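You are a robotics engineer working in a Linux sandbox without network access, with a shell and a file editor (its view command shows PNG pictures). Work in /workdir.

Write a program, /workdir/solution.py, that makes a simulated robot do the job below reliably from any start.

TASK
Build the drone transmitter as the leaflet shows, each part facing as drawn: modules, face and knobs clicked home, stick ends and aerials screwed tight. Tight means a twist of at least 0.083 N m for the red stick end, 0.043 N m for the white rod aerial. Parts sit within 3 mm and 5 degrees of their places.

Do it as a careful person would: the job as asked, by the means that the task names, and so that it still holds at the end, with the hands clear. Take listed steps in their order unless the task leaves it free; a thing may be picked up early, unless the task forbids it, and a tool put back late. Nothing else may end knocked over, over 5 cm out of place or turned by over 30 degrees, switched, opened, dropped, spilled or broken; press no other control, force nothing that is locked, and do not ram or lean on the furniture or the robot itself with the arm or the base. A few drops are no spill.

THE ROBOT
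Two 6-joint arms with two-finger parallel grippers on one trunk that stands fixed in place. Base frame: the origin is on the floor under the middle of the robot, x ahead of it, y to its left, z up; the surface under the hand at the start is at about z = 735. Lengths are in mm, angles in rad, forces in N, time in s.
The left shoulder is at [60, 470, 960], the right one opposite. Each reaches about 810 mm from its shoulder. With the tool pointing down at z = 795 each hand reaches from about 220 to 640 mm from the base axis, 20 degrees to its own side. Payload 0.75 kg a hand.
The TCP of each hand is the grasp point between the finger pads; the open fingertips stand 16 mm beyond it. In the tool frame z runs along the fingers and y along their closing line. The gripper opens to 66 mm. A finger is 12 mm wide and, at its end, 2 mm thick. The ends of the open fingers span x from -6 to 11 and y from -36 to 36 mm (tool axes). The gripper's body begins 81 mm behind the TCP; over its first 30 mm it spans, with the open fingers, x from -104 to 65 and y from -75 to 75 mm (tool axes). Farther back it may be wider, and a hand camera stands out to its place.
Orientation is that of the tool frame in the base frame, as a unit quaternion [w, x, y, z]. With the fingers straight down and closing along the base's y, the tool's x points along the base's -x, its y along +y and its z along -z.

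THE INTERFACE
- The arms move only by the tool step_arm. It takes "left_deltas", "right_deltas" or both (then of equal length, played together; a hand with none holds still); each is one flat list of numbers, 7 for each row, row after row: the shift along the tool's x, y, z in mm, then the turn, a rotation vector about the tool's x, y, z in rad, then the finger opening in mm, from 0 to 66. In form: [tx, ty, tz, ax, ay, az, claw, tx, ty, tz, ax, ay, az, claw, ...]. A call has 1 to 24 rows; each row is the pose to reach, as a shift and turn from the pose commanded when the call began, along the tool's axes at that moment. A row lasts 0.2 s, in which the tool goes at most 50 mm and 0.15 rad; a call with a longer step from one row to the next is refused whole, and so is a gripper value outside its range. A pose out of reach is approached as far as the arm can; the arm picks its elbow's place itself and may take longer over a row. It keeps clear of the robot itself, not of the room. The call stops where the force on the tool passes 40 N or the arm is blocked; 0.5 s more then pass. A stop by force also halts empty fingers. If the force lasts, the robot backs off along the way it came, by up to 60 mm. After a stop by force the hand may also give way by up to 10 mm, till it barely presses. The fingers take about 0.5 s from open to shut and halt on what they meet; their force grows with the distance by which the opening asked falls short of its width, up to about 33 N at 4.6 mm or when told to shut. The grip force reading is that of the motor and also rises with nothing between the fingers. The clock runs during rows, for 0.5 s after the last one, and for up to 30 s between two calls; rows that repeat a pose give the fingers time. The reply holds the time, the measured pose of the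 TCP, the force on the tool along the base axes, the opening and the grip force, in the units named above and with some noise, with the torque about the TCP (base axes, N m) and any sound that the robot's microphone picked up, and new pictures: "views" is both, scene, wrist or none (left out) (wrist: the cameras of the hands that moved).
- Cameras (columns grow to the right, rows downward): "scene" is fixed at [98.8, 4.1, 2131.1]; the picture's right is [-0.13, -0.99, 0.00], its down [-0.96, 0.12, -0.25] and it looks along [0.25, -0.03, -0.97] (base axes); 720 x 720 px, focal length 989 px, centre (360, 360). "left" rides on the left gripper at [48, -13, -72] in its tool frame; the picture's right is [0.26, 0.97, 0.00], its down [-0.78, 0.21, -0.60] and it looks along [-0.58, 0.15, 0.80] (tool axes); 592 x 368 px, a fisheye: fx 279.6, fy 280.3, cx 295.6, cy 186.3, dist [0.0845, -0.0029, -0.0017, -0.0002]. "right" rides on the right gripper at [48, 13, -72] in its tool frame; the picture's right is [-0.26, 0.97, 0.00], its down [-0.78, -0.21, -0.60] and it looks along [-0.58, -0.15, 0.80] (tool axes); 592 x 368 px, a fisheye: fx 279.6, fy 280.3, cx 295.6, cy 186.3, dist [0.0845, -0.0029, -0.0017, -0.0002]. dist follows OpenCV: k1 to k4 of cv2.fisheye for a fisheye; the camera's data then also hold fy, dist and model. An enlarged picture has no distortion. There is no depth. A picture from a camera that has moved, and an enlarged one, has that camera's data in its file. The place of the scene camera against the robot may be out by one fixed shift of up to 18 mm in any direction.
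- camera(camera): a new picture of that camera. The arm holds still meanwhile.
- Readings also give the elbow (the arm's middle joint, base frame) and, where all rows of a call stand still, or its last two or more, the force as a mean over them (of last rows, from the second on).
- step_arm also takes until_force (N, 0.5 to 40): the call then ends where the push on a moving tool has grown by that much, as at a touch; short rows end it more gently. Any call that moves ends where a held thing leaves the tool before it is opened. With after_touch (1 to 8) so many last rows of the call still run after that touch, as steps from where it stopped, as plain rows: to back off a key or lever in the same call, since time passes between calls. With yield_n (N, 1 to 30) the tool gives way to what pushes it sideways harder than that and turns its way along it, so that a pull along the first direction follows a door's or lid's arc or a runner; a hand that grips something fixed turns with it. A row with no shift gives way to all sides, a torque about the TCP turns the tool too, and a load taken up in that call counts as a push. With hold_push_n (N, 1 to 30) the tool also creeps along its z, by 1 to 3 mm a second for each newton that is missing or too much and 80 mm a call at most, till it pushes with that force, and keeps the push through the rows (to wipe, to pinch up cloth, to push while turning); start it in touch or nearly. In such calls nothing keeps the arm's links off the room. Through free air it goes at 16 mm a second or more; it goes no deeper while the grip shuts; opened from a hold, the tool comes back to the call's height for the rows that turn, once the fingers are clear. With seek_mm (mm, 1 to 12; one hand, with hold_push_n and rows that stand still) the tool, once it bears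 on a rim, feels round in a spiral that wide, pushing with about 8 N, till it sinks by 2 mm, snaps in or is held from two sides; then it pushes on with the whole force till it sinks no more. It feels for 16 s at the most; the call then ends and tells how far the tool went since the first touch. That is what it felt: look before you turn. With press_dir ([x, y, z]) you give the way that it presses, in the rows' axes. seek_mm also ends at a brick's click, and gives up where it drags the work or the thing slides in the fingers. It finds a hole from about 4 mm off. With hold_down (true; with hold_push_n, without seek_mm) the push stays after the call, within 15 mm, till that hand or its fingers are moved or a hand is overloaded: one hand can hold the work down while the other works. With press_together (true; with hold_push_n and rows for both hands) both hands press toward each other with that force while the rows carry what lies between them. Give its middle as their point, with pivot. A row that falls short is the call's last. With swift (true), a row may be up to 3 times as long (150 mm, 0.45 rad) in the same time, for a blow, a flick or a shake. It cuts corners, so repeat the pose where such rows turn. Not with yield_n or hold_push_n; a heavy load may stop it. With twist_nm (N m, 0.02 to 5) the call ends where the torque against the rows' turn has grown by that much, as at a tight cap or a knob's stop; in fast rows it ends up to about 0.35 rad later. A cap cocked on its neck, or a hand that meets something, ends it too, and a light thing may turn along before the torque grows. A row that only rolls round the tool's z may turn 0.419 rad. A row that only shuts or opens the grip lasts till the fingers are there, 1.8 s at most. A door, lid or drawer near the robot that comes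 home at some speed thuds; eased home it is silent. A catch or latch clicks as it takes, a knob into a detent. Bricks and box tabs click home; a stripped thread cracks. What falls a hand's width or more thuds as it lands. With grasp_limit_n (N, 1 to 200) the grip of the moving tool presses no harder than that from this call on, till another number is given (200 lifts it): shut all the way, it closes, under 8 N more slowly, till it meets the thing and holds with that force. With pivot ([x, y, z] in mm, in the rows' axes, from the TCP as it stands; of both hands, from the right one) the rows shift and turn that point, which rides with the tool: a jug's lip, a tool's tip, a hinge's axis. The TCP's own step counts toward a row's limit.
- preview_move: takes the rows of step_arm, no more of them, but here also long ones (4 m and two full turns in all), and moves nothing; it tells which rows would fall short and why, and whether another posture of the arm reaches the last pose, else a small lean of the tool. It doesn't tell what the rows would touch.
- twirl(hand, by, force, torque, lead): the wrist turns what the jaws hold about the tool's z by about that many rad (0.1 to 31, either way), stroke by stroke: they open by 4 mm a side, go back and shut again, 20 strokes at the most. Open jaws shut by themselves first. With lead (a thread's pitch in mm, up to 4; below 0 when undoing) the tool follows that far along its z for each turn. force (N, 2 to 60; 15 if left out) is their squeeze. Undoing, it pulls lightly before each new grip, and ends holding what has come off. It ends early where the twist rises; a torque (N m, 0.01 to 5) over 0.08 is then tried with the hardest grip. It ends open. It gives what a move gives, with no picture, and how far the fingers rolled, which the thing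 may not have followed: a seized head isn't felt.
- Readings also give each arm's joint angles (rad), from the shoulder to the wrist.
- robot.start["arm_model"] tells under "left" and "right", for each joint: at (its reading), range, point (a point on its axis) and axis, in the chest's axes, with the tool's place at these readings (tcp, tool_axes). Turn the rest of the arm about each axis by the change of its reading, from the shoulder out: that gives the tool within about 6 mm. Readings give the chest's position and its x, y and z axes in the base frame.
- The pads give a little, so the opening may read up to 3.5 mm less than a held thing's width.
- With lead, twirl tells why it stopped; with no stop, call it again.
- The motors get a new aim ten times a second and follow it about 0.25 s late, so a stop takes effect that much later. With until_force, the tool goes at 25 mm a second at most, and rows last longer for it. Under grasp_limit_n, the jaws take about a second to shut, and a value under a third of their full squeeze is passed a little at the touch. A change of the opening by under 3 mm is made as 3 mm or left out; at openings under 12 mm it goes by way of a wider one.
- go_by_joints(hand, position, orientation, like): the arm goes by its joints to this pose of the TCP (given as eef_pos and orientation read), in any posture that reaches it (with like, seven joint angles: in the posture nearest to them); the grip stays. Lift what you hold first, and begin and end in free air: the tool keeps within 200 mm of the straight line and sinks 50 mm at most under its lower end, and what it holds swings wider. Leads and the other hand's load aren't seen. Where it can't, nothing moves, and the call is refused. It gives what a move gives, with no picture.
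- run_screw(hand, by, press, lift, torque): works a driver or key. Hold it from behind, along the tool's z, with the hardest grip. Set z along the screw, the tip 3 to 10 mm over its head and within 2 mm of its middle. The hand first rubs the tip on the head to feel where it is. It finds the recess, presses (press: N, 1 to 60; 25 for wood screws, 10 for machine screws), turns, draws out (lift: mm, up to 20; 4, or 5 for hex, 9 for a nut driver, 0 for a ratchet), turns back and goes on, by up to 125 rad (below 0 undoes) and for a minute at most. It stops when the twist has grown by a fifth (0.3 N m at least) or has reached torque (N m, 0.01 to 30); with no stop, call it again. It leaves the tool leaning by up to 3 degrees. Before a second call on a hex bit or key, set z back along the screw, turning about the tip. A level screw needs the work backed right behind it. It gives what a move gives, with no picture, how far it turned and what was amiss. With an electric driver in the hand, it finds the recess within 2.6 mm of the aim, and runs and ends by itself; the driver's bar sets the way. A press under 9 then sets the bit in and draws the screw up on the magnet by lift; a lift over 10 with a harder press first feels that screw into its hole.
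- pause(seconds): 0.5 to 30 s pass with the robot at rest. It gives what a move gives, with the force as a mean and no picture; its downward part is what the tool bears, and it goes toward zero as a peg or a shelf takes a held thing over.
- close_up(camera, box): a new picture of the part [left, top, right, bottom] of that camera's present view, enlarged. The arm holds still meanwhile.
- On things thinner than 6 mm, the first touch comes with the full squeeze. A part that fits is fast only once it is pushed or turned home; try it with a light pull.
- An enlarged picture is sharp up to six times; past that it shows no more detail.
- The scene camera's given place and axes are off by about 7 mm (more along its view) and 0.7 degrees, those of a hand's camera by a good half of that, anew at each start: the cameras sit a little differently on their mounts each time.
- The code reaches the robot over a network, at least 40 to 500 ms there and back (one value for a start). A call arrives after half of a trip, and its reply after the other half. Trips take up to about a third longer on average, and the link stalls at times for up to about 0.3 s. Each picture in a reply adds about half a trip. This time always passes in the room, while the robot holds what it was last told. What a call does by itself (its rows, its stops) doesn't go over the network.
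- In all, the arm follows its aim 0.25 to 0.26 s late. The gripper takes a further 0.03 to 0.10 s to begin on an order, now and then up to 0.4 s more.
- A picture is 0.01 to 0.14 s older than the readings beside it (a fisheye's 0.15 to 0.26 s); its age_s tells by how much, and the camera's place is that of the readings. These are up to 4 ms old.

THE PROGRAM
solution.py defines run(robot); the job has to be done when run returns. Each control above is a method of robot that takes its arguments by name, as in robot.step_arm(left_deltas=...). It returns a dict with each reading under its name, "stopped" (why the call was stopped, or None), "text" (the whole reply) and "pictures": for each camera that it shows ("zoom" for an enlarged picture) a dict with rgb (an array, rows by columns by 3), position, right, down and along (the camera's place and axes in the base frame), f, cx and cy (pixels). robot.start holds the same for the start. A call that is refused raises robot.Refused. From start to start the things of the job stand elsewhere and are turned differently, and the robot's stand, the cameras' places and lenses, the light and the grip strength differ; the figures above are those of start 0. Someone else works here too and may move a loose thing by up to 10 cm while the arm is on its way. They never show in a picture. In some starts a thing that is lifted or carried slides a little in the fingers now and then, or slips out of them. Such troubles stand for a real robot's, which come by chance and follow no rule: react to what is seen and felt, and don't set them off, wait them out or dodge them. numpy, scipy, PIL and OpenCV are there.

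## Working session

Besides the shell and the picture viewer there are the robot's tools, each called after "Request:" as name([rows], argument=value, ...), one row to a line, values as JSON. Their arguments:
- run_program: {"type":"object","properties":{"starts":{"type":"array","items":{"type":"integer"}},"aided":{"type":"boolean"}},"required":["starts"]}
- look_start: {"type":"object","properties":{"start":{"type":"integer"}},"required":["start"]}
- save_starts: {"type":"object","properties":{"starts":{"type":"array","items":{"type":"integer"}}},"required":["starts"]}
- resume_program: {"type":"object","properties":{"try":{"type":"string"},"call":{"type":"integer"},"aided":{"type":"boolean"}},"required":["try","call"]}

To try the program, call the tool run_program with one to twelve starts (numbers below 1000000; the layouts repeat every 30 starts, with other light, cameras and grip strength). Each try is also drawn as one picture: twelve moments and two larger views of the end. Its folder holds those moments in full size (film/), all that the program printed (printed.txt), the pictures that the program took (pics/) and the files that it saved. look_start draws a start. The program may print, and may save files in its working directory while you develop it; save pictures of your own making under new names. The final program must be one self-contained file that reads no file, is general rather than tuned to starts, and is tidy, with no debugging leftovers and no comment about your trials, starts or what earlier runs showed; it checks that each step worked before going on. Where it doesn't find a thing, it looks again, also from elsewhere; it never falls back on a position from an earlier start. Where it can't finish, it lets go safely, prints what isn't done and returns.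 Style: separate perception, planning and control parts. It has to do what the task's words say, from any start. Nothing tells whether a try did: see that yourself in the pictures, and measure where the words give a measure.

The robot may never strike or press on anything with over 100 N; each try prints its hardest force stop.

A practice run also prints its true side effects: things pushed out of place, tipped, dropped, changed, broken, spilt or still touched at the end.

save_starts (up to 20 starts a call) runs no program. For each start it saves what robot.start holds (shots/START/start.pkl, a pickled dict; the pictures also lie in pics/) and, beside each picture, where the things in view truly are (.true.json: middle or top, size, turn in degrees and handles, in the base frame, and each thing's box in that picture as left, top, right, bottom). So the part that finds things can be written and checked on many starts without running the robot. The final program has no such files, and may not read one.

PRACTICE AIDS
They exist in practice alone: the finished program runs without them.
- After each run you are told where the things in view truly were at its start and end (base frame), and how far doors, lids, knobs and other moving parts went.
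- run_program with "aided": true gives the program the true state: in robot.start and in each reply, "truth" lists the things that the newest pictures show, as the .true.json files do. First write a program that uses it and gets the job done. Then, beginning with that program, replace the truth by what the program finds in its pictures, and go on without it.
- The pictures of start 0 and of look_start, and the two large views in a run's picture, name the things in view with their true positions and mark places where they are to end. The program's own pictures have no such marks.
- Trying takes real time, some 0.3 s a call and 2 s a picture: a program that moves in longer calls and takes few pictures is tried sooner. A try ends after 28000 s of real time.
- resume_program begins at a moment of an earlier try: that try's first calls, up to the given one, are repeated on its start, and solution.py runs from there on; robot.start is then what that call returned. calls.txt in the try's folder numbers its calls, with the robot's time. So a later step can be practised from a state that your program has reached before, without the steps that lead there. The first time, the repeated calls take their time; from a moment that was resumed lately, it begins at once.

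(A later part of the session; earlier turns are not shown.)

```bash
cd /workdir; cat src/60_plan.py src/62_grasps.py
```

```text
# =============================================================================
# Planning: room for the hand, postures, ways
# =============================================================================

TOOL_DOWN = np.diag([-1.0, 1.0, -1.0])
LONGEST_SPAN = 599.0
JOINT_MARGIN = np.array([0.1, 0.035, 0.1, 0.1, 0.1, 0.15])
MOST_LEAN = 55 * DEG
CARRY_HEIGHT = 66.0
STAND_X, STAND_HEIGHT = 165.0, 125.0  # how far ahead and how high above the table the robot's stand reaches
FINGER_ROOM = ((7, 2.5, 0.2), (4, 2.5, 0.8), (2, 2, 3.0), (0.4, 0.4, np.inf))
BODY_ROOM = ((36, 16, 0.3), (28, 11, 1.5), (21, 6, np.inf))


def hand_points():
    """Points all over the shut hand and its track as it comes in, and the side to which each moves as it opens."""
    body = join(box(30, 75, -170, -81, "finger"), box(14, 25, -150, -62, "finger").at(52),
                box(52, 30, -111, -83, "finger").at(-52), box(61, 30, -230, -111, "finger").at(-61),
                box(40, 45, -230, -170, "finger")).surface(30)
    fine, coarse = FINGERS[1].surface(4), FINGERS[1].surface(12)
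    track = [(x, 0, z) for x in (-1, 3, 8) for z in range(-40, 16, 10)]
    finger = np.r_[fine[fine[:, 2] > 4], coarse[coarse[:, 2] <= 4], track]
    return np.r_[finger, finger * (1, -1, 1), body], np.repeat([1, -1, 0], [len(finger), len(finger), len(body)])


HAND_POINTS, HAND_SIDES = hand_points()


def hand_at(tools, openings):
    """The hand's points for poses (n, 4, 4) of the tool and openings of the fingers."""
    points = HAND_POINTS + np.multiply.outer(np.outer(openings, HAND_SIDES) / 2, EY)
    return points @ tools[:, :3, :3].transpose(0, 2, 1) + tools[:, None, :3, 3]


class Terrain:
    """The height of some things and of the robot's stand around a cloud of points."""

    def __init__(self, things, points, cell=1.0):
        flat = points[..., :2].reshape(-1, 2)
        low, high = flat.min(0) - 40, flat.max(0) + 40
        self.cell = max((high - low).max() / 400, cell)
        self.cells = tuple(np.moveaxis(((points[..., :2] - low) / self.cell).astype(int), -1, 0))
        self.above = points[..., 2] - TABLE_Z
        self.heights = np.zeros(((high - low) / self.cell).astype(int) + 1, np.float32)
        self.heights[:max(int((STAND_X - low[0]) / self.cell), 0)] = STAND_HEIGHT
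        meshes = [thing.mesh for thing in things if (np.abs(2 * thing.middle[:2] - low - high) < high - low + 230).all()]
        quads = np.concatenate([mesh.quads[mesh.normals[:, 2] > 0.01] for mesh in meshes] + [np.zeros((0, 4, 3))])
        tops = quads[..., 2].max(1) - TABLE_Z
        corners = np.round(8 * ((quads[..., :2] - low) / self.cell - 0.5))[..., ::-1].astype(np.int32)
        for k in np.argsort(tops):
            cv2.fillConvexPoly(self.heights, np.ascontiguousarray(corners[k]), float(tops[k]), shift=3)

    def under(self, margin):
        """The greatest height within a margin beside each point."""
        size = 2 * round(margin / self.cell) + 1
        return cv2.dilate(self.heights, cv2.getStructuringElement(cv2.MORPH_ELLIPSE, (size, size)))[self.cells]

    def cost(self, steps):
        """For each row of points, the sum of the costs of the steps (margin beside, margin above, cost) that it breaks."""
        total = 0.0
        for beside, above, cost in steps:
            heights = self.under(beside)
            total = total + np.where(((heights > 0) & (self.above < heights + above)).any(-1), cost, 0)
        return total


def crowding(points, things, gripped=None):
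    """A cost for each row of hand's points: inf where it hits something, 0 with ample room."""
    if len(points) == 0:
        return np.zeros(0)
    body = np.resize(HAND_SIDES == 0, points.shape[1])
    return (Terrain([thing for thing in things if thing is not gripped], points[:, ~body]).cost(FINGER_ROOM)
            + Terrain(things, points[:, body], 4.0).cost(BODY_ROOM))


def lean_of(tools):
    return np.arccos(np.clip(-tools[..., 2, 2], -1, 1))


def strain(arm, tools):
    """How awkward the arm's posture is at true poses (..., 4, 4) of its tool; inf out of reach."""
    q = arm.calibration.true_joints(tools)
    chain = arm.chain
    span = np.sqrt(chain.upper ** 2 + chain.fore ** 2 + 2 * chain.upper * chain.fore * np.cos(q[..., 2] - chain.crook))
    allowed = ((q > chain.low + JOINT_MARGIN) & (q < chain.high - JOINT_MARGIN)).all(-1) & (span < LONGEST_SPAN) & (span > 200)
    allowed &= (np.abs(q[..., 3]) < 1.5) & (q[..., 4] > 0.3)
    cost = (np.maximum(span - 540, 0) / 35) ** 2 + (np.maximum(280 - span, 0) / 60) ** 2
    cost += (np.maximum(0.75 - q[..., 4], 0) / 0.25) ** 2
    cost += (np.maximum(q[..., 1] - chain.high[1] + 0.15, 0) / 0.08) ** 2
    for failed in arm.failures:
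        alike = (tools[..., :3, :3] * failed[:3, :3]).sum((-1, -2)) > 1 + 2 * np.cos(25 * DEG)
        cost += 2.5 * (alike & (norm(tools[..., :3, 3] - failed[:3, 3]) < 25))
    return np.where(allowed, cost + 0.3 * q[..., 3] ** 2 + (q[..., 5] / 2.8) ** 4, np.inf)


def viewpoint(arm, target, distance, facing=None):
    """A pose of the tool from which its camera sees a point from above, clear of the fingers, or None.

    facing is the level direction from the camera's side of the hand to the fingers, if it matters.
    """
    outward = np.arctan2(*(target - arm.chain.shoulder)[1::-1])
    yaws = outward + np.arange(-150, 151, 30) * DEG if facing is None else facing + np.arange(-20, 21, 20) * DEG
    sight = unit([-0.26, -0.07 * np.sign(arm.mount[1, 3]), 0.96])
    tools, costs = [], []
    for yaw, lean in itertools.product(yaws, np.arange(-10, 51, 5) * DEG):
        R = rot(heading(outward - np.pi / 2) * lean) @ rot(EZ * yaw) @ TOOL_DOWN
        tools.append(pose(target - R @ (distance * sight + arm.mount[:3, 3]), R))
        costs.append((np.arccos(-(R @ sight)[2]) / (25 * DEG)) ** 2 + 0.3 * norm(rotvec(R @ arm.tool[:3, :3].T)))
    costs = costs + strain(arm, np.array(tools))
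    return tools[np.argmin(costs)] if np.isfinite(costs.min()) else None


def backed(tool, height):
    """The tool drawn back along its fingers until it is so much higher."""
    moved = tool.copy()
    moved[..., :3, 3] += tool[..., :3, 2] * height / tool[..., 2:3, 2]
    return moved


def route(arm, goal, things):
    """Poses from the tool to a goal: straight up, across above everything on the way, straight down."""
    first, last = arm.calibration.true_joints(np.array([arm.tool, goal]))
    count = 2 + int(max(norm(goal[:3, 3] - arm.tool[:3, 3]) / 30, np.abs(last - first).max() / 0.2))
    tools = np.array([arm.calibration.true_tool(q) for q in np.linspace(first, last, count)])
    points = hand_at(tools, np.full(count, max(arm.gap, arm.opening)))
    if arm.load:
        points = np.concatenate([points, [apply(T @ arm.grasp, arm.load.kind.skin) for T in tools]], 1)
    floor = np.maximum(Terrain(things, points, 5.0).under(28) + 16, CARRY_HEIGHT)
    lifts = np.maximum((TABLE_Z + floor - points[..., 2]).max(1), 0)
    lifts = np.max([np.roll(np.pad(lifts, 2), k)[2:-2] for k in range(-2, 3)], 0)
    return [shifted(T, EZ * lift) for T, lift in zip(tools, lifts)] + [goal]


# =============================================================================
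# Planning: how to take a part, and where to put it
# =============================================================================

RELEASE_ROOM = 7.0  # how much wider than a part the fingers open to let go of it


@dataclass
class Holds:
    """Ways to grip one thing: the tool in the thing's frame, widths, openings on the way there, and costs."""
    tools: np.ndarray
    widths: np.ndarray
    openings: np.ndarray
    costs: np.ndarray

    def __getitem__(self, index):
        return Holds(self.tools[index], self.widths[index], self.openings[index], self.costs[index])


@dataclass
class Move:
    """An arm is to take a thing with a hold and leave it at a pose."""
    cost: float
    arm: object
    thing: Thing
    hold: Holds
    goal: np.ndarray


def ways_to_take(arm, thing, things, most_lean=None, skews=(0.0,)):
    """The holds with which an arm can take a thing where it lies, the best first.

    With most_lean they are exact ones that lean no more; a skew turns the hand off the gripped faces.
    """
    tools, widths, costs = thing.kind.holds
    placed = thing.T @ tools
    keep = (np.abs(placed[:, 2, 1]) < 0.13) & (lean_of(placed) < MOST_LEAN)
    if most_lean is not None:
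        keep &= (lean_of(tools) < most_lean + 0.01) & (costs < ROUGH)
    index, skew, room = (x.ravel() for x in np.meshgrid(np.flatnonzero(keep), skews, (15, 8)))
    placed, widths = placed[index], widths[index]
    pinches = placed[:, :3, :3] @ PINCH + placed[:, :3, 3]
    placed[:, :3, :3] = about(2, skew) @ placed[:, :3, :3]
    placed[:, :3, 3] = pinches - placed[:, :3, :3] @ PINCH
    openings = np.minimum((widths + 12 * np.abs(np.sin(skew))) / np.cos(skew) + room, FULL_GAP)
    costs = costs[index] + 1.5 * (room < 10) + (lean_of(placed) / (35 * DEG)) ** 2 + 12 * np.abs(skew)

    costs += np.maximum(strain(arm, placed), strain(arm, backed(placed, 70)))
    if np.isfinite(costs).any():
        points = hand_at(placed, openings)
        own = Terrain([thing], points[:, HAND_SIDES != 0])
        lifts = np.maximum((own.under(0) + 1 - own.above).max(1), TABLE_Z + 1.5 - points[..., 2].min(1))
        costs[lifts > 3.5] = np.inf
        placed[:, 2, 3] += np.maximum(lifts, 0)
        costs += crowding(hand_at(placed, openings), things, thing)
    return Holds(inverse(thing.T) @ placed, widths, openings, costs)[np.argsort(costs)[:np.isfinite(costs).sum()]]


def leaving_costs(arm, tools, widths, things):
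    """The cost of letting go of a part at poses (n, 4, 4) of the tool."""
    costs = strain(arm, tools)
    rounded = np.c_[np.round(tools[:, :3].reshape(-1, 12), 1), widths] + 0.0
    reached = np.flatnonzero(np.isfinite(costs))
    _, first, same = np.unique(rounded[reached], axis=0, return_index=True, return_inverse=True)
    points = hand_at(tools[reached[first]], np.minimum(widths[reached[first]] + RELEASE_ROOM, FULL_GAP))
    costs[reached] += crowding(points, things)[same.ravel()]
    return costs


def plan_fitting(arm, thing, seat, scene):
    """The best move that takes a thing straight to a seat of the base, or None. Its goal is in the base's frame."""
    kind = thing.kind
    holds = ways_to_take(arm, thing, scene.things, 0 if kind.twist else 46 * DEG)
    if not thing.upright or len(holds.costs) == 0:
        return None
    placed = (scene.base.T @ seat @ kind.turns)[None] @ holds.tools[:, None]
    costs = leaving_costs(arm, placed.reshape(-1, 4, 4), np.repeat(holds.widths, len(kind.turns)), scene.besides(thing))
    costs = costs.reshape(placed.shape[:2]) + (holds.costs + (lean_of(holds.tools) / (14 * DEG)) ** 2)[:, None]
    hold, turn = np.unravel_index(costs.argmin(), costs.shape)
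    return Move(costs.min(), arm, thing, holds[hold], seat @ kind.turns[turn]) if np.isfinite(costs.min()) else None


def any_ways_to_take(arm, thing, things):
    holds = ways_to_take(arm, thing, things)
    if len(holds.costs) and holds.costs[0] < 4:
        return holds
    return ways_to_take(arm, thing, things, skews=np.arange(-30, 31, 15) * DEG)


def free_spots(scene, thing, things, shoulder):
    """Places with room for a thing, and what they cost the arm at a shoulder that has to take it from there."""
    spots, room = scene.cells[::4, ::4].reshape(-1, 2), scene.room(things)[::4, ::4].ravel() - thing.kind.radius
    distance = norm(spots - shoulder[:2])
    costs = np.minimum((np.maximum(distance - 520, 0) / 35) ** 2, 6 + distance / 200)
    costs += (np.maximum(330 - distance, 0) / 50) ** 2 + (22 / np.maximum(room, 1)) ** 2
    costs += norm(spots - thing.middle[:2]) / 400
    return spots[room > 12], costs[room > 12]


def clear_of_table(resting, tools, widths, least):
    """Which holds of a resting thing have level fingers and a hand that stays so high above the table."""
    tools = resting @ tools
    clear = (np.abs(tools[:, 2, 1]) < 0.13) & (lean_of(tools) < MOST_LEAN)
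    clear[clear] = hand_at(tools[clear], widths[clear])[..., 2].min(1) > TABLE_Z + least
    return clear


def best_holds_at(arm, goals, tools, openings, costs, things):
    """For each goal of a thing, which hold suits an arm best there, and its cost."""
    placed = goals[:, None] @ tools
    costs = costs + np.maximum(strain(arm, placed), strain(arm, backed(placed, 70)))
    rows, best = np.arange(len(goals)), costs.argmin(1)
    return best, costs[rows, best] + crowding(hand_at(placed[rows, best], openings[best]), things)


def righting_costs(arm, kind, resting, goals, things):
    """What it will cost an arm to stand a thing up that is left at each of these goals."""
    if resting[2, 2] > 0.5:
        return 0.0
    tools, widths, _ = kind.holds
    both = clear_of_table(resting, tools, widths, -2) & clear_of_table(kind.resting(EZ, np.eye(3)), tools, widths, 1)
    if not both.any():
        return 25.0
    return 9 + np.minimum(best_holds_at(arm, goals, tools[both], widths[both] + 15, 0, things)[1], 9)


def plan_ferry(arms, fitter, thing, scene, keep_free=()):
    """The best move that brings a thing nearer to standing upright within easy reach of the fitting arm."""
    kind, moves = thing.kind, []
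    others = scene.besides(thing)
    spots, spot_costs = free_spots(scene, thing, others + list(keep_free), fitter.chain.shoulder)
    for arm in arms:
        holds = any_ways_to_take(arm, thing, scene.things)
        beyond = np.maximum(norm(spots - arm.chain.shoulder[:2]) - 600, 0)
        chosen = np.argsort(spot_costs + (beyond / 60) ** 2)
        chosen = np.r_[chosen[:16], chosen[16:160:9]]
        for rest, _ in kind.rests:
            resting = kind.resting(np.zeros(3), rest)
            usable = holds[np.flatnonzero(clear_of_table(resting, holds.tools, holds.widths, 1))[:24]]
            if len(usable.costs) == 0 or len(chosen) == 0:
                continue
            goals = np.array([flat_pose(*spot, 0, k * np.pi / 6) @ resting for spot in spots[chosen] for k in range(12)])
            turning = 1 - ((goals[:, None] @ usable.tools)[..., :3, 0] * (thing.T @ usable.tools)[:, :3, 0]).sum(-1)
            best, costs = best_holds_at(arm, goals, usable.tools, usable.openings, usable.costs + 0.3 * turning, others)
            costs += np.repeat(spot_costs[chosen], 12) + righting_costs(fitter, kind, resting, goals, others)
            moves.append(Move(costs.min(), arm, thing, usable[best[costs.argmin()]], goals[costs.argmin()]))
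    return min((move for move in moves if np.isfinite(move.cost)), key=lambda move: move.cost, default=None)


def plan_step_nearer(arms, fitter, thing, scene, keep_free=()):
    """A ferrying of a thing or, if it cannot be taken, of a loose neighbour that is in the way; None if there is neither."""
    def can_be_taken(things):
        return any(len(any_ways_to_take(arm, thing, things).costs) for arm in arms)

    if can_be_taken(scene.things):
        return plan_ferry(arms, fitter, thing, scene, keep_free)
    for other in sorted(scene.things, key=lambda other: norm(other.middle - thing.middle))[1:5]:
        if other.kind in LEAFLET_ORDER and can_be_taken(scene.besides(other)):
            return plan_ferry(arms, fitter, other, scene, [*keep_free, other])
    return None


def plan_put_down(arm, scene):
    """A pose on the table for the arm's load, near to where it was taken from."""
    kind, others = arm.load.kind, scene.besides(arm.load)
    up = max((rest[2] for rest, _ in kind.rests), key=lambda up: up @ arm.taken_from[2, :3])
    rotation = arm.taken_from[:3, :3] @ rot(turn_between(up, arm.taken_from[2, :3]))
    resting, before = kind.resting(np.zeros(3), rotation), Thing(kind, arm.taken_from)
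    spots = free_spots(scene, before, others, arm.chain.shoulder)[0]
    spots = np.r_[spots, before.middle[None, :2]] if len(spots) == 0 or before.on_table else spots
    spots = spots[np.argsort(norm(spots - before.middle[:2]))[:120:3]]
    goals = np.array([flat_pose(*spot, 0, turn) @ resting for spot in spots for turn in (0, -0.5, 0.5)])
    costs = leaving_costs(arm, goals @ inverse(arm.grasp), np.full(len(goals), arm.held_gap), others)
    return goals[np.argmin(costs + np.arange(len(goals)) / 30)]


BASE_CORNERS = np.array([(-85, -70, 0), (85, -70, 0), (85, 70, 0), (51, 91, 0), (-51, 91, 0), (-85, 70, 0)])
SEAT_POINTS = np.array([seat[:3, 3] for kind in LEAFLET_ORDER for seat in kind.seats])


def slide(start, goals, fraction):
    """Poses on the way along the table from a start to goals (..., 4, 4)."""
    turns = wrap(np.arctan2(goals[..., 1, 0], goals[..., 0, 0]) - yaw_of(start))
    between = goals.copy()
    between[..., :3, :3] = about(2, yaw_of(start) + fraction * turns)
    between[..., :3, 3] = start[:3, 3] + fraction * (goals[..., :3, 3] - start[:3, 3])
    return between


def gaps_to_base(sites, thing):
    """The distance of a thing from the base's outline at each of many sites."""
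    kind = thing.kind
    points = apply(thing.T, kind.hull[::1 + len(kind.hull) // 24])[:, :2] if kind.radius > 35 else thing.middle[None, :2]
    local = (points - sites[:, None, :2, 3]) @ sites[:, :2, :2]
    body, lugs = (norm(np.maximum(np.abs(local - middle) - half, 0)).min(1)
                  for middle, half in (((0, 0), (63, 48)), ((0, 40), (29, 29))))
    return np.minimum(body, lugs) - 22 - (0 if kind.radius > 35 else kind.radius)


def site_costs(sites, scene, shoulder):
    """How badly the base stands at each site for the fitting arm."""
    seats, corners = (points @ sites[:, :3, :3].transpose(0, 2, 1) + sites[:, None, :3, 3]
                      for points in (SEAT_POINTS, BASE_CORNERS))
    distances = norm(seats[..., :2] - shoulder[:2])
    costs = np.maximum(distances.max(1) - 525, 0) / 7 + np.maximum(distances.max(1) - 570, 0) / 2
    costs += np.maximum(290 - distances.min(1), 0) / 10 + np.maximum(sites[:, 1, 3] + 170, 0) / 40
    return costs + 50 * (on_map(scene.room([]), corners) < 10).any(1)


def plan_slide(arms, fitter, scene, fixed):
    """A slide of the base to a better site or None, and the things other than the fixed ones that have to make way."""
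    base = scene.base
    others = scene.besides(base)
    sites = np.array([base.T] + [flat_pose(x, y, TABLE_Z, yaw_of(base.T) + k * 15 * DEG)
                                 for x in range(300, 560, 15) for y in range(-360, 30, 15) for k in range(-4, 5)])
    costs = site_costs(sites, scene, fitter.chain.shoulder)
    way = [slide(base.T, sites, fraction) for fraction in np.linspace(0.1, 1, 8)]
    blocks = []
    for thing in others:
        gaps = np.array([gaps_to_base(step, thing) for step in way])
        present = gaps_to_base(sites[:1], thing)[0]
        blocks.append((gaps.min(0) < min(10, present - 2)) | (gaps[-1] < min(16, present - 2)))
        costs[blocks[-1]] += np.inf if thing in fixed else 1.2 + thing.kind.radius / 40
        costs += np.maximum(45 - gaps[-1], 0) / 12 * (thing.kind is AERIAL)
    costs[1:] += 2 + norm(sites[1:, :3, 3] - base.T[:3, 3]) / 150 + 0.7 * norm(sites[1:, :3, 0] - base.T[:3, 0])
    best, made_way = Move(costs[0], None, base, None, base.T), []
    for arm in arms:
        holds = ways_to_take(arm, base, [base])[:40]
        hopeful = np.flatnonzero(costs < best.cost)
        at_goal = 0.4 * (holds.costs + strain(arm, sites[hopeful, None] @ holds.tools)).min(1, initial=np.inf)
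        order = np.argsort(costs[hopeful] + at_goal)[:60]
        for k, least in zip(hopeful[order], (costs[hopeful] + at_goal)[order]):
            if least >= best.cost:
                break
            blockers = [thing for thing, block in zip(others, blocks) if block[k]]
            tools = np.array([base.T] + [step[k] for step in way[1::2]])[:, None] @ holds.tools
            points = np.concatenate([hand_at(step, holds.openings) for step in tools], 1)
            totals = costs[k] + 0.4 * (holds.costs + strain(arm, tools).max(0))
            totals += crowding(points, scene.besides(base, *blockers))
            if totals.min() < best.cost:
                best, made_way = Move(totals.min(), arm, base, holds[totals.argmin()], sites[k]), blockers
    return best if best.arm else None, made_way


def plan_site(arms, fitter, scene):
    """The next move toward a better site for the base: its slide, or a clearing of its way. None if it stands well."""
    fixed = scene.rack()
    while True:
        move, blockers = plan_slide(arms, fitter, scene, fixed)
        if not blockers:
            return move
        log('site', move.arm.side, move.goal[:2, 3], 'cost %.1f' % move.cost, [thing.kind.name for thing in blockers])  # DEV
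        largest = max(blockers, key=lambda thing: thing.kind.radius)
        track = [Thing(BASE, slide(scene.base.T, move.goal, fraction)) for fraction in np.linspace(0, 1, 6)]
        move = plan_step_nearer(arms, fitter, largest, scene, track)
        if move:
            return move
        fixed.append(largest)


def clearance(thing, tool, opening):
    """How far above its gripping pose the tool has to stay for the fingertips to clear a thing, with some to spare."""
    tips = Terrain([thing], hand_at(tool[None], [opening])[0, HAND_POINTS[:, 2] > FINGERTIP - 1])
    return max((tips.under(12) - tips.above).max(), 0) + 6


def squared(grasp, hold):
    """A thing's pose in the tool's frame once the shutting fingers have centred it and turned it to their faces."""
    closing = grasp[:3, :3] @ hold[:3, 1]
    R = rot(turn_between(closing, EY)) @ grasp[:3, :3]
    spot = apply(hold, PINCH)
    return pose(apply(grasp, spot) * (1, 0, 1) - R @ spot, R)


def in_fingers(tool, grasp, kind, slack):
    """The estimate for a held thing, which may have slid along the pads and turned between them."""
    T = tool @ grasp
    estimate = within(T, [slack, 0.3, slack], [0.012, 0.02 * slack, 0.012], tool)
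    lever = carried(apply(tool, PINCH), T[:3, 3])
    spin = np.eye(6)
    spin[3:, 3:] -= np.outer(T[:3, 2], T[:3, 2]) * (not kind.period)
    return Estimate(T, spin @ lever @ estimate.cov @ lever.T @ spin + 1e-9 * np.eye(6))


def laid_flat(T, like):
    """A pose at the place and yaw of one and at the height and tilt of another."""
    turn = rotvec(T @ inverse(like))[2]
    return pose((*T[:2, 3], like[2, 3]), rot(EZ * turn) @ like[:3, :3])
```

```bash
cd /workdir; cat src/10_geometry.py src/25_parts.py src/30_view.py; cat dev/lib.py dev/ed.py
```

```text
# =============================================================================
# Geometry
# =============================================================================

DEG = np.pi / 180
EX, EY, EZ = np.eye(3)
TABLE_Z = 735.0


def rot(vector):
    return cv2.Rodrigues(np.asarray(vector, float).reshape(3))[0]


def rotvec(matrix):
    return Rotation.from_matrix(matrix[:3, :3]).as_rotvec()


def pose(position=(0, 0, 0), rotation=None):
    T = np.eye(4)
    T[:3, 3] = position
    if rotation is not None:
        T[:3, :3] = rotation
    return T


def flat_pose(x, y, z, yaw=0.0):
    return pose((x, y, z), rot(EZ * yaw))


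def inverse(T):
    return pose(-T[:3, :3].T @ T[:3, 3], T[:3, :3].T)


def apply(T, points):
    return np.asarray(points, float) @ T[:3, :3].T + T[:3, 3]


def shifted(T, shift):
    """T moved along the axes of the frame that it is given in."""
    return pose(T[:3, 3] + shift, T[:3, :3])


def nudged(T, step):
    """T moved by step[:3] and turned about its own origin by step[3:], in the outer axes."""
    return pose(T[:3, 3] + step[:3], rot(step[3:]) @ T[:3, :3])


def difference(A, B):
    """The step that nudges B onto A."""
    return np.r_[A[:3, 3] - B[:3, 3], rotvec(A[:3, :3] @ B[:3, :3].T)]


def yaw_of(T):
    return np.arctan2(T[1, 0], T[0, 0])


def wrap(angle, period=2 * np.pi):
    return (angle + period / 2) % period - period / 2


def norm(vectors):
    return np.linalg.norm(vectors, axis=-1)


def unit(vectors):
    vectors = np.asarray(vectors, float)
    return vectors / np.maximum(norm(vectors), 1e-12)[..., None]


def heading(angle):
    return np.array([np.cos(angle), np.sin(angle), 0.0])


def turn_between(a, b):
    """The shortest rotation vector that takes the unit vector a to b."""
    axis = np.cross(a, b)
    return unit(axis) * np.arctan2(norm(axis), a @ b)


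def tukey(residual, limit):
    return np.clip(1 - (residual / limit) ** 2, 0, None) ** 2



def pocket(half_x, half_y, floor, rim, wall, chamfer, material):
    profile = [(wall, floor), (wall, rim), (chamfer, rim), (0, rim - chamfer), (0, floor)]
    return prism(half_x, half_y, profile, material)


def base_mesh():
    floor = 6.0
    pin = lathe([(1.6, floor), (1.6, 16.4), (0.8, 20)], "grey", top="grey", facets=10)
    return join(
        prism(85, 70, [(0, 0), (0, 19.8), (-3, 19.8), (-3, floor)], "grey", 22, 5, "grey", "grey"),
        pair(pocket(22.35, 20.35, floor, 13.9, 3.2, 1.5, "grey"), 52, 8),
        pair(pocket(9.35, 7.35, floor, 13.9, 3.2, 1.5, "grey"), 56, 51),
        pocket(29.35, 15.35, floor, 13.9, 3.2, 1.5, "grey").at(0, -47),
        patch(5.5, 14.1, floor, "red").at(23, -47),
        pair(lathe([(11.5, floor), (11.5, 13.6), (9.5, 13.6), (8.3, 11), (8.3, floor)], "grey"), 56, -43),
        pair(pin, 18.5, 47), pair(pin, 18.5, -19),
        pair(box(11, 10, 0, 18.8, "grey", 3.2, 3), 40, 81),
        pair(lathe([(2.8, 18.8), (2.8, 25.9), (1.3, 27.8)], "brass", top="brass", facets=16), 40, 81),
        pair(box(6.1, 1.6, floor, 25.6, "grey"), 32, 65.3),
        pair(box(6.5, 1.6, floor, 25.6, "grey"), 39.6, -65.3),
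        pair(box(1.7, 6, floor, 25.6, "grey"), 80.5, -24))


def face_mesh():
    top = 19.0
    bezel = [(21.4, top), (21.4, top + 0.05), (18.9, top + 0.05), (18.9, top + 0.03)]
    return join(
        box(85, 70, 0, top, "cream", 22, 5),
        pair(lathe(bezel, "dark", top="open", facets=32), 52, 8),
        pair(disc(4.4, top, "open", 16), 56, 51),
        patch(16.7, 10.6, top, "open").at(0, -4),
        box(7.8, 11.8, top, 32.7, "dark", 2.8, 2).at(0, 25),
        pair(lathe([(2.95, top), (2.95, 24.9), (1.3, 26.9)], "steel", top="steel", facets=16), 27, 52),
        *[patch(0.7, 6, top, "dark").at(4 * k, -53) for k in range(-4, 5)])


def battery_mesh():
    return join(box(29, 14.95, 0, 23.5, "teal", 3, 3), box(5.3, 15, 0, 23.6, "red", 3, 3).at(23.75),
                patch(20.1, 10.2, 23.6, "white").at(-4.9))


def board_mesh():
    under, top = 8.4, 9.9
    foot = join(lathe([(3.6, 0), (3.6, under)], "brass", bottom="brass", facets=12),
                lathe([(3.6, top + 0.03), (1.7, top + 0.03)], "brass", top="bore", facets=12))
    return join(
        box(22.85, 38, under, top, "green", 1.9, 2), pair(foot, 18.5, 33), pair(foot, 18.5, -33),
        pocket(12.2, 7.2, top, 15.9, 2.8, 1.2, "blue").at(0, -18),
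        pocket(9.15, 6.15, top, 15.9, 2.8, 1.2, "white").at(0, 19))


def display_mesh():
    under, top = 6.2, 18.6
    return join(box(12, 6.5, 0, under, "black"), box(18.9, 12.85, under, top, "blue"),
                patch(16.6, 7.6, top, "lcd").at(0, 3.4), patch(16.6, 2.9, top, "white").at(0, -8.5))


def radio_mesh():
    under, top = 6.3, 16.8
    return join(box(9, 5.7, 0, under, "black"), box(14.85, 9.85, under, top, "steel"),
                lathe([(2.6, top), (2.6, 17.7)], "brass", top="brass", facets=16))


def motor_mesh():
    return join(lathe([(8, 0), (8, 18.9), (7, 20.1)], "steel", "steel", "steel"),
                lathe([(5.5, 20.6), (5.5, 26)], "brass", "brass", "brass"))


def toggle_mesh():
    body = [(0, 0), (0, 25), (0, 28.8, "steel"), (-0.7, 29.5)]
    lever = [(3.2, 29.5), (3.2, 35.8), (1.25, 36.9), (2.15, 49.9), (1.2, 52.3)]
    return join(prism(9, 7, body, "orange", bottom="orange", top="steel"), lathe(lever, "steel", top="steel", facets=16))


def stick_mesh():
    top = 28.6
    screw = disc(1.55, top, "steel", 10)
    label = patch(11, 6.1, 0, "label").moved(pose((0, -19.75, 16.6), rot(EX * np.pi / 2)))
    gimbal = [(18, top), (18, 31.9), (16.5, 33.5), (13.3, 33.5), (10.3, 36.1, "black"), (4, 38)]
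    return join(
        box(21.75, 19.75, 0, top, "black", 1.2, 2),
        label, label.moved(flat_pose(0, 0, 0, np.pi)),
        pair(screw, 18, 16), pair(screw, 18, -16),
        lathe(gimbal, "steel", top="black", facets=32),
        lathe([(3.8, 38), (3.8, 43.5)], "steel", top="steel", facets=12),
        lathe([(1.95, 43.5), (1.95, 51.2), (0.4, 53.7)], "steel", top="steel", facets=12))


def knob_mesh():
    return join(lathe([(8.7, 0), (8.7, 15.2)], "black", "black", "dark"), disc(6.25, 15.2, "yellow"),
                disc(3.5, 0, "bore", 12).moved(pose(rotation=rot(EX * np.pi))))


def cap_mesh():
    profile = [(3.3, 0), (6.15, 0), (6.15, 11.8), (5.85, 12.1), (6.15, 12.4), (6.15, 18)]
    return lathe(profile, "ruby", "bore", "ruby")


def aerial_mesh():
    profile = [(6.95, 0), (6.95, 13.2), (6.95, 60, "white"), (5.6, 91), (3, 95.3)]
    return lathe(profile, "brass", "brass", "white")


def holder_mesh():
    return prism(44.5, 19.5, [(0, 0), (0, 10)], "grey", 4, 3, "grey", "white")


def finger_mesh(side):
    """One finger in the tool's frame, with the gripper shut."""
    sections = [(-84, -17, 23, 8, 27.5), (-64, -19, 25, 8, 27.5), (-54, -26.1, 26.2, 7, 28.2),
                (-44, -23, 23, 6, 25.2), (-35, -19.5, 18.4, 5, 24.4), (FINGERTIP, -1.7, 8.2, 0.05, 1.8)]
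    rings = []
    for z, x0, x1, inner, outer in sections:
        y0, y1 = sorted((side * inner, side * outer))
        rings.append([(x1, y1, z), (x0, y1, z), (x0, y0, z), (x1, y0, z)])
    return loft(rings, ["finger"] * 5, "finger", "finger")


FINGERTIP = 16.0
PINCH = np.array([2.5, 0, FINGERTIP - 4])  # the middle of a grip, in the tool's frame
FULL_GAP = 66.0
FINGERS = {side: finger_mesh(side) for side in (-1, 1)}


def fingers_mesh(gap):
    return join(*[mesh.at(y=side * gap / 2) for side, mesh in FINGERS.items()])

# =============================================================================
# Perception: pictures, and the camera's true place from the grid of the mat
# =============================================================================

GRID_PITCH = 50.0
CHANNELS = np.array([[1 / 3, 1 / 3, 1 / 3], [1, 0, -1], [0, 1, -1]])


class View:
    """An undistorted picture. T is the camera's pose, first as read, then as located."""

    def __init__(self, picture, usual_mat=(4.9, -0.65, -0.3)):
        self.rgb = picture["rgb"]
        self.f = float(picture["f"])
        self.centre = np.array([picture["cx"], picture["cy"]], float) - 0.5
        u, _, vt = np.linalg.svd(np.array([picture["right"], picture["down"], picture["along"]], float).T)
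        self.read = pose(picture["position"], u @ vt)
        self.T, self.usual_mat = self.read, np.array(usual_mat)
        self.size = np.array(self.rgb.shape[1::-1])
        self.hand = None  # mesh of the fingers, in the camera's frame
        self.mat_map = np.ones((1, 1), bool)  # where on the table the mat lies
        self.tone = np.log(cv2.GaussianBlur(self.rgb.astype(np.float32), (0, 0), 0.8) + 25)

    @cached_property
    def colour(self):
        """Each pixel's brightness, redness and greenness against blue, on a log scale."""
        smooth = np.log(cv2.GaussianBlur(self.rgb.astype(np.float32), (0, 0), 1.3) + 8)
        return cv2.transform(smooth, CHANNELS)

    @cached_property
    def mat_colour(self):
        bright, red, green = self.colour[::4, ::4].reshape(-1, 3).T
        likely = (red < -0.3) & (red > -1.1) & (green < -0.08) & (green > -0.5) & (bright > np.log(55))
        if likely.mean() < 0.25:
            return self.usual_mat
        return np.array([np.median(channel[likely]) for channel in (bright, red, green)])

    @cached_property
    def mat(self):
        bright, red, green = cv2.split(self.colour - self.mat_colour.astype(np.float32))
        return (np.abs(red) < 0.22) & (np.abs(green - 0.45 * red) < 0.08) & (bright > -0.8)

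    def local(self, points):
        return (np.asarray(points, float) - self.T[:3, 3]) @ self.T[:3, :3]

    def pixels(self, local):
        return self.f * local[..., :2] / np.maximum(local[..., 2:], 1.0) + self.centre

    def project(self, points):
        return self.pixels(self.local(points))

    def rays(self, pixels):
        return np.c_[(pixels - self.centre) / self.f, np.ones(len(pixels))]

    def on_plane(self, pixels, z=TABLE_Z):
        rays = self.rays(pixels) @ self.T[:3, :3].T
        return self.T[:3, 3] + rays * ((z - self.T[2, 3]) / np.minimum(rays[:, 2], -1e-3))[:, None]

    def inside(self, pixels, margin=0):
        return ((pixels >= margin) & (pixels <= self.size - 1 - margin)).all(-1)


def sample(image, pixels):
    """Bilinear values of an image at pixels of shape (n, m, 2)."""
    return cv2.remap(image, pixels.astype(np.float32), None, cv2.INTER_LINEAR, borderMode=cv2.BORDER_REPLICATE)


def cast(quads, rays):
    """Depth and index of the first quad (camera frame) that each ray meets; inf and -1 for none."""
    depth, index = np.full(len(rays), np.inf), np.full(len(rays), -1)
    normals = np.cross(quads[:, 2] - quads[:, 0], quads[:, 3] - quads[:, 1])
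    offsets = (normals * quads[:, 0]).sum(1)
    if len(rays) == 0:
        return depth, index
    flat = quads[..., :2] / np.maximum(quads[..., 2:], 1e-3)
    low, high = flat.min(1), flat.max(1)
    facing = (offsets < 0) & (quads[..., 2].max(1) > 0)
    order = np.argsort(rays[:, 1])
    for part in np.array_split(order, 1 + len(rays) // 400):
        r = rays[part].astype(np.float32)
        near = np.flatnonzero(facing & (low <= r[:, :2].max(0)).all(1) & (high >= r[:, :2].min(0)).all(1))
        if len(near) == 0:
            continue
        corners = quads[near].transpose(1, 0, 2)
        walls = np.cross(corners, np.roll(corners, -1, 0)).astype(np.float32)
        hit = r @ walls[0].T <= 0
        for wall in walls[1:]:
            hit &= r @ wall.T <= 0
        i, j = np.nonzero(hit)
        i, j = part[i], near[j]
        along = offsets[j] / np.minimum((normals[j] * rays[i]).sum(1), -1e-9)
        far_first = np.argsort(-along)
        depth[i[far_first]], index[i[far_first]] = along[far_first], j[far_first]
    return depth, index

import os,glob,pickle,json,time,sys
os.environ['OPENBLAS_NUM_THREADS']='1'
for _f in sorted(glob.glob('/workdir/src/*.py')): exec(compile(open(_f).read(),_f,'exec'))
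def log(*a,**k): pass
def keep(*a): pass
def checkpoint(*a): pass
np.set_printoptions(precision=2,suppress=True,linewidth=200)
sys.path.insert(0,'/workdir/dev'); from mont import mont
def load(p): return pickle.load(open(p,'rb'))
def start_of(s): return load(f'/workdir/shots/{s}/start.pkl')
def V(e):
    v=View(dict(rgb=e['rgb'],f=e['f'],cx=e['c'][0]+.5,cy=e['c'][1]+.5,position=e['T'][:3,3],right=e['T'][:3,0],down=e['T'][:3,1],along=e['T'][:3,2])); v.hand=fingers_mesh(e['gap']).moved(inverse(e['mount'])); return v
TN={'base':BASE,'face':FACE,'battery':BATTERY,'board':BOARD,'display':DISPLAY,'radio':RADIO,'motor':MOTOR,'toggle':TOGGLE,'stick unit':STICK,'knob':KNOB,'stick end':CAP,'aerial':AERIAL}
def truth_things(s):
    out=[]
    for t in json.load(open(glob.glob(f'/workdir/shots/{s%30}/pics/*scene.true.json')[0]))['things']:
        k=[v for n,v in TN.items() if n in t['name']][0]; c=t['centre']; T=flat_pose(c[0],c[1],735,t['yaw']*DEG)
        if k is BASE: T=T@pose((0,-10.5,0))
        if k is AERIAL: T[2,3]=745
        if k is CAP: T=CAP.resting(np.array(c),rot(EZ*(t['yaw']*DEG+np.pi))@CAP.rests[0][0])
        out.append(Thing(k,T))
    return out
def draw(v,mesh,T,size=400,pad=0.15,others=(),im=None):
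    o=Outline(v,mesh,T,others,count=1200)
    px=o.project(T)[0]
    if len(px)==0: return cv2.resize(v.rgb,(size,size))
    lo,hi=px.min(0),px.max(0); c=(lo+hi)/2; r=(hi-lo).max()*(0.5+pad); s=size/2/r
    im=cv2.warpAffine(v.rgb,np.array([[s,0,size/2-s*c[0]],[0,s,size/2-s*c[1]]]),(size,size),flags=cv2.INTER_CUBIC)
    im=(255*(im/255.)**0.8).astype(np.uint8)
    for p in (px-c)*s+size/2: cv2.circle(im,(int(p[0]*16),int(p[1]*16)),10,(255,0,255),-1,cv2.LINE_AA,4)
    return im
class FakeRobot:
    def __init__(self,s): self.start=start_of(s)
def fake_arms(s): r=FakeRobot(s); return {h:Arm(r,h) for h in ('right','left')}
def full_truth(s):
    T=truth_things(s); a=[t for t in T if t.kind is AERIAL][0]
    H=a.T@pose((22.5,0,-10)); T+=[Thing(HOLDER,H),Thing(AERIAL,H@HOLDER_SEATS[1])]
    return T
def fake_scene(s):
    sc=Scene(); sc.things=full_truth(s); sc.mat=(sc.cells[...,0]>min(t.middle[0] for t in sc.things)-35)&(abs(sc.cells[...,1])<650)&(sc.cells[...,0]<800); return sc
def plan_view(things,extra=(),size=400):
    im=np.full((size,size*3//2,3),255,np.uint8); k=size/700
    def px(p): return np.c_[size*.75-p[:,1]*k,(850-p[:,0])*k].astype(np.int32)
    for t,c in [(t,(90,90,90)) for t in things]+list(extra): cv2.polylines(im,[cv2.convexHull(px(apply(t.T,t.kind.hull)))],True,c,1,cv2.LINE_AA)
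    return im
NAMES={k.name:k for k in KINDS+LOADED_HOLDERS}
def keeps(run):
    f=open(f'/workdir/runs/{run}/keep.pkl','rb'); out=[]
    try:
        while True: e=pickle.load(f); e['run']=run; out.append(e)
    except Exception: return out
import functools
@functools.cache
def pic_files(run):
    files=sorted(glob.glob(f'/workdir/runs/{run}/pics/*_zoom.png'),key=lambda p:int(p.split('/')[-1].split('_')[0]))
    calls=[int(l.split()[0]) for l in open(f'/workdir/runs/{run}/calls.txt') if 'close_up' in l]
    return dict(zip(calls[::-1],files[::-1]))
def pic(run,call):
    p=pic_files(run)[call]; return cv2.imread(p)[...,::-1].copy(),json.load(open(p[:-3]+'json'))
def show(run,calls,cols=3,size=500):
    P=pic_files(run); calls=[max(c for c in P if c<=k) for k in calls]; mont([pic(run,c)[0] for c in calls],cols,size,labels=calls)
def KV(e,off=0):
    rgb,j=pic(e['run'],e['call']-off); T=e['T']
    v=View(dict(rgb=rgb,f=j.get('f',j.get('focal')),cx=j['cx'],cy=j['cy'],position=T[:3,3],right=T[:3,0],down=T[:3,1],along=T[:3,2]),e['mat'])
    v.hand=Mesh(e['hand'].astype(float),None,None,None,None); return v
def KK(name,e): return NAMES[name] if name!='base' else replace(BASE,mesh=join(BASE.mesh,*[NAMES[n].mesh.moved(T) for n,T in e['seats']]))
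def KM(e): return KK(e['what'],e).mesh
def KO(e):
    c=e['prior'][0][:3,3]; T=[(n,T) for n,T in e['things'] if norm(T[:2,3]-c[:2])<200]
    same=[x for x in T if x[0]==e['what']]; me=min(same,key=lambda x:norm(x[1][:3,3]-c)) if same else None
    return [KK(n,e).mesh.moved(t) for n,t in T if me is None or t is not me[1] or norm(t[:3,3]-c)>15]
def KD(e,size=400,pad=.15): return draw(KV(e),KM(e),e['found'][0],size,pad,KO(e))
def JJ(run):
    f=open(f'/workdir/runs/{run}/joints.pkl','rb'); out=[]
    try:
        while True: out.append(pickle.load(f))
    except Exception: return out
def scatter(series,xl,yl,title='',size=(360,260),grid=(.2,10)):
    im=np.full((size[1],size[0],3),255,np.uint8); X=lambda x:int((x-xl[0])/(xl[1]-xl[0])*size[0]); Y=lambda y:int((yl[1]-y)/(yl[1]-yl[0])*size[1])
    for x in np.arange(np.ceil(xl[0]/grid[0])*grid[0],xl[1],grid[0]): cv2.line(im,(X(x),0),(X(x),size[1]),(225,)*3); cv2.putText(im,'%g'%round(x,2),(X(x),size[1]-3),0,.33,(0,0,0))
    for y in np.arange(np.ceil(yl[0]/grid[1])*grid[1],yl[1],grid[1]): cv2.line(im,(0,Y(y)),(size[0],Y(y)),(225,)*3 if y else (120,)*3); cv2.putText(im,'%g'%y,(1,Y(y)),0,.33,(0,0,0))
    for xs,ys,c,r in series:
        for x,y in zip(xs,ys): cv2.circle(im,(X(x),Y(y)),r,c,-1)
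    cv2.putText(im,title,(40,14),0,.5,(0,0,0)); cv2.rectangle(im,(0,0),size,(0,0,0)); return im
def sheet(ims,cols): cv2.imwrite('/tmp/m.png',np.vstack([np.hstack(ims[k:k+cols]) for k in range(0,len(ims),cols)])[...,::-1])
def edit(p,*pairs):
    p='/workdir/'+p; s=open(p).read()
    for a,b in pairs:
        assert a in s,(p,a); s=s.replace(a,b)
    open(p,'w').write(s)
def between(p,a,b,new):
    p='/workdir/'+p; s=open(p).read(); i=s.index(a); j=s.index(b,i) if b else len(s); open(p,'w').write(s[:i]+new+s[j:])
```

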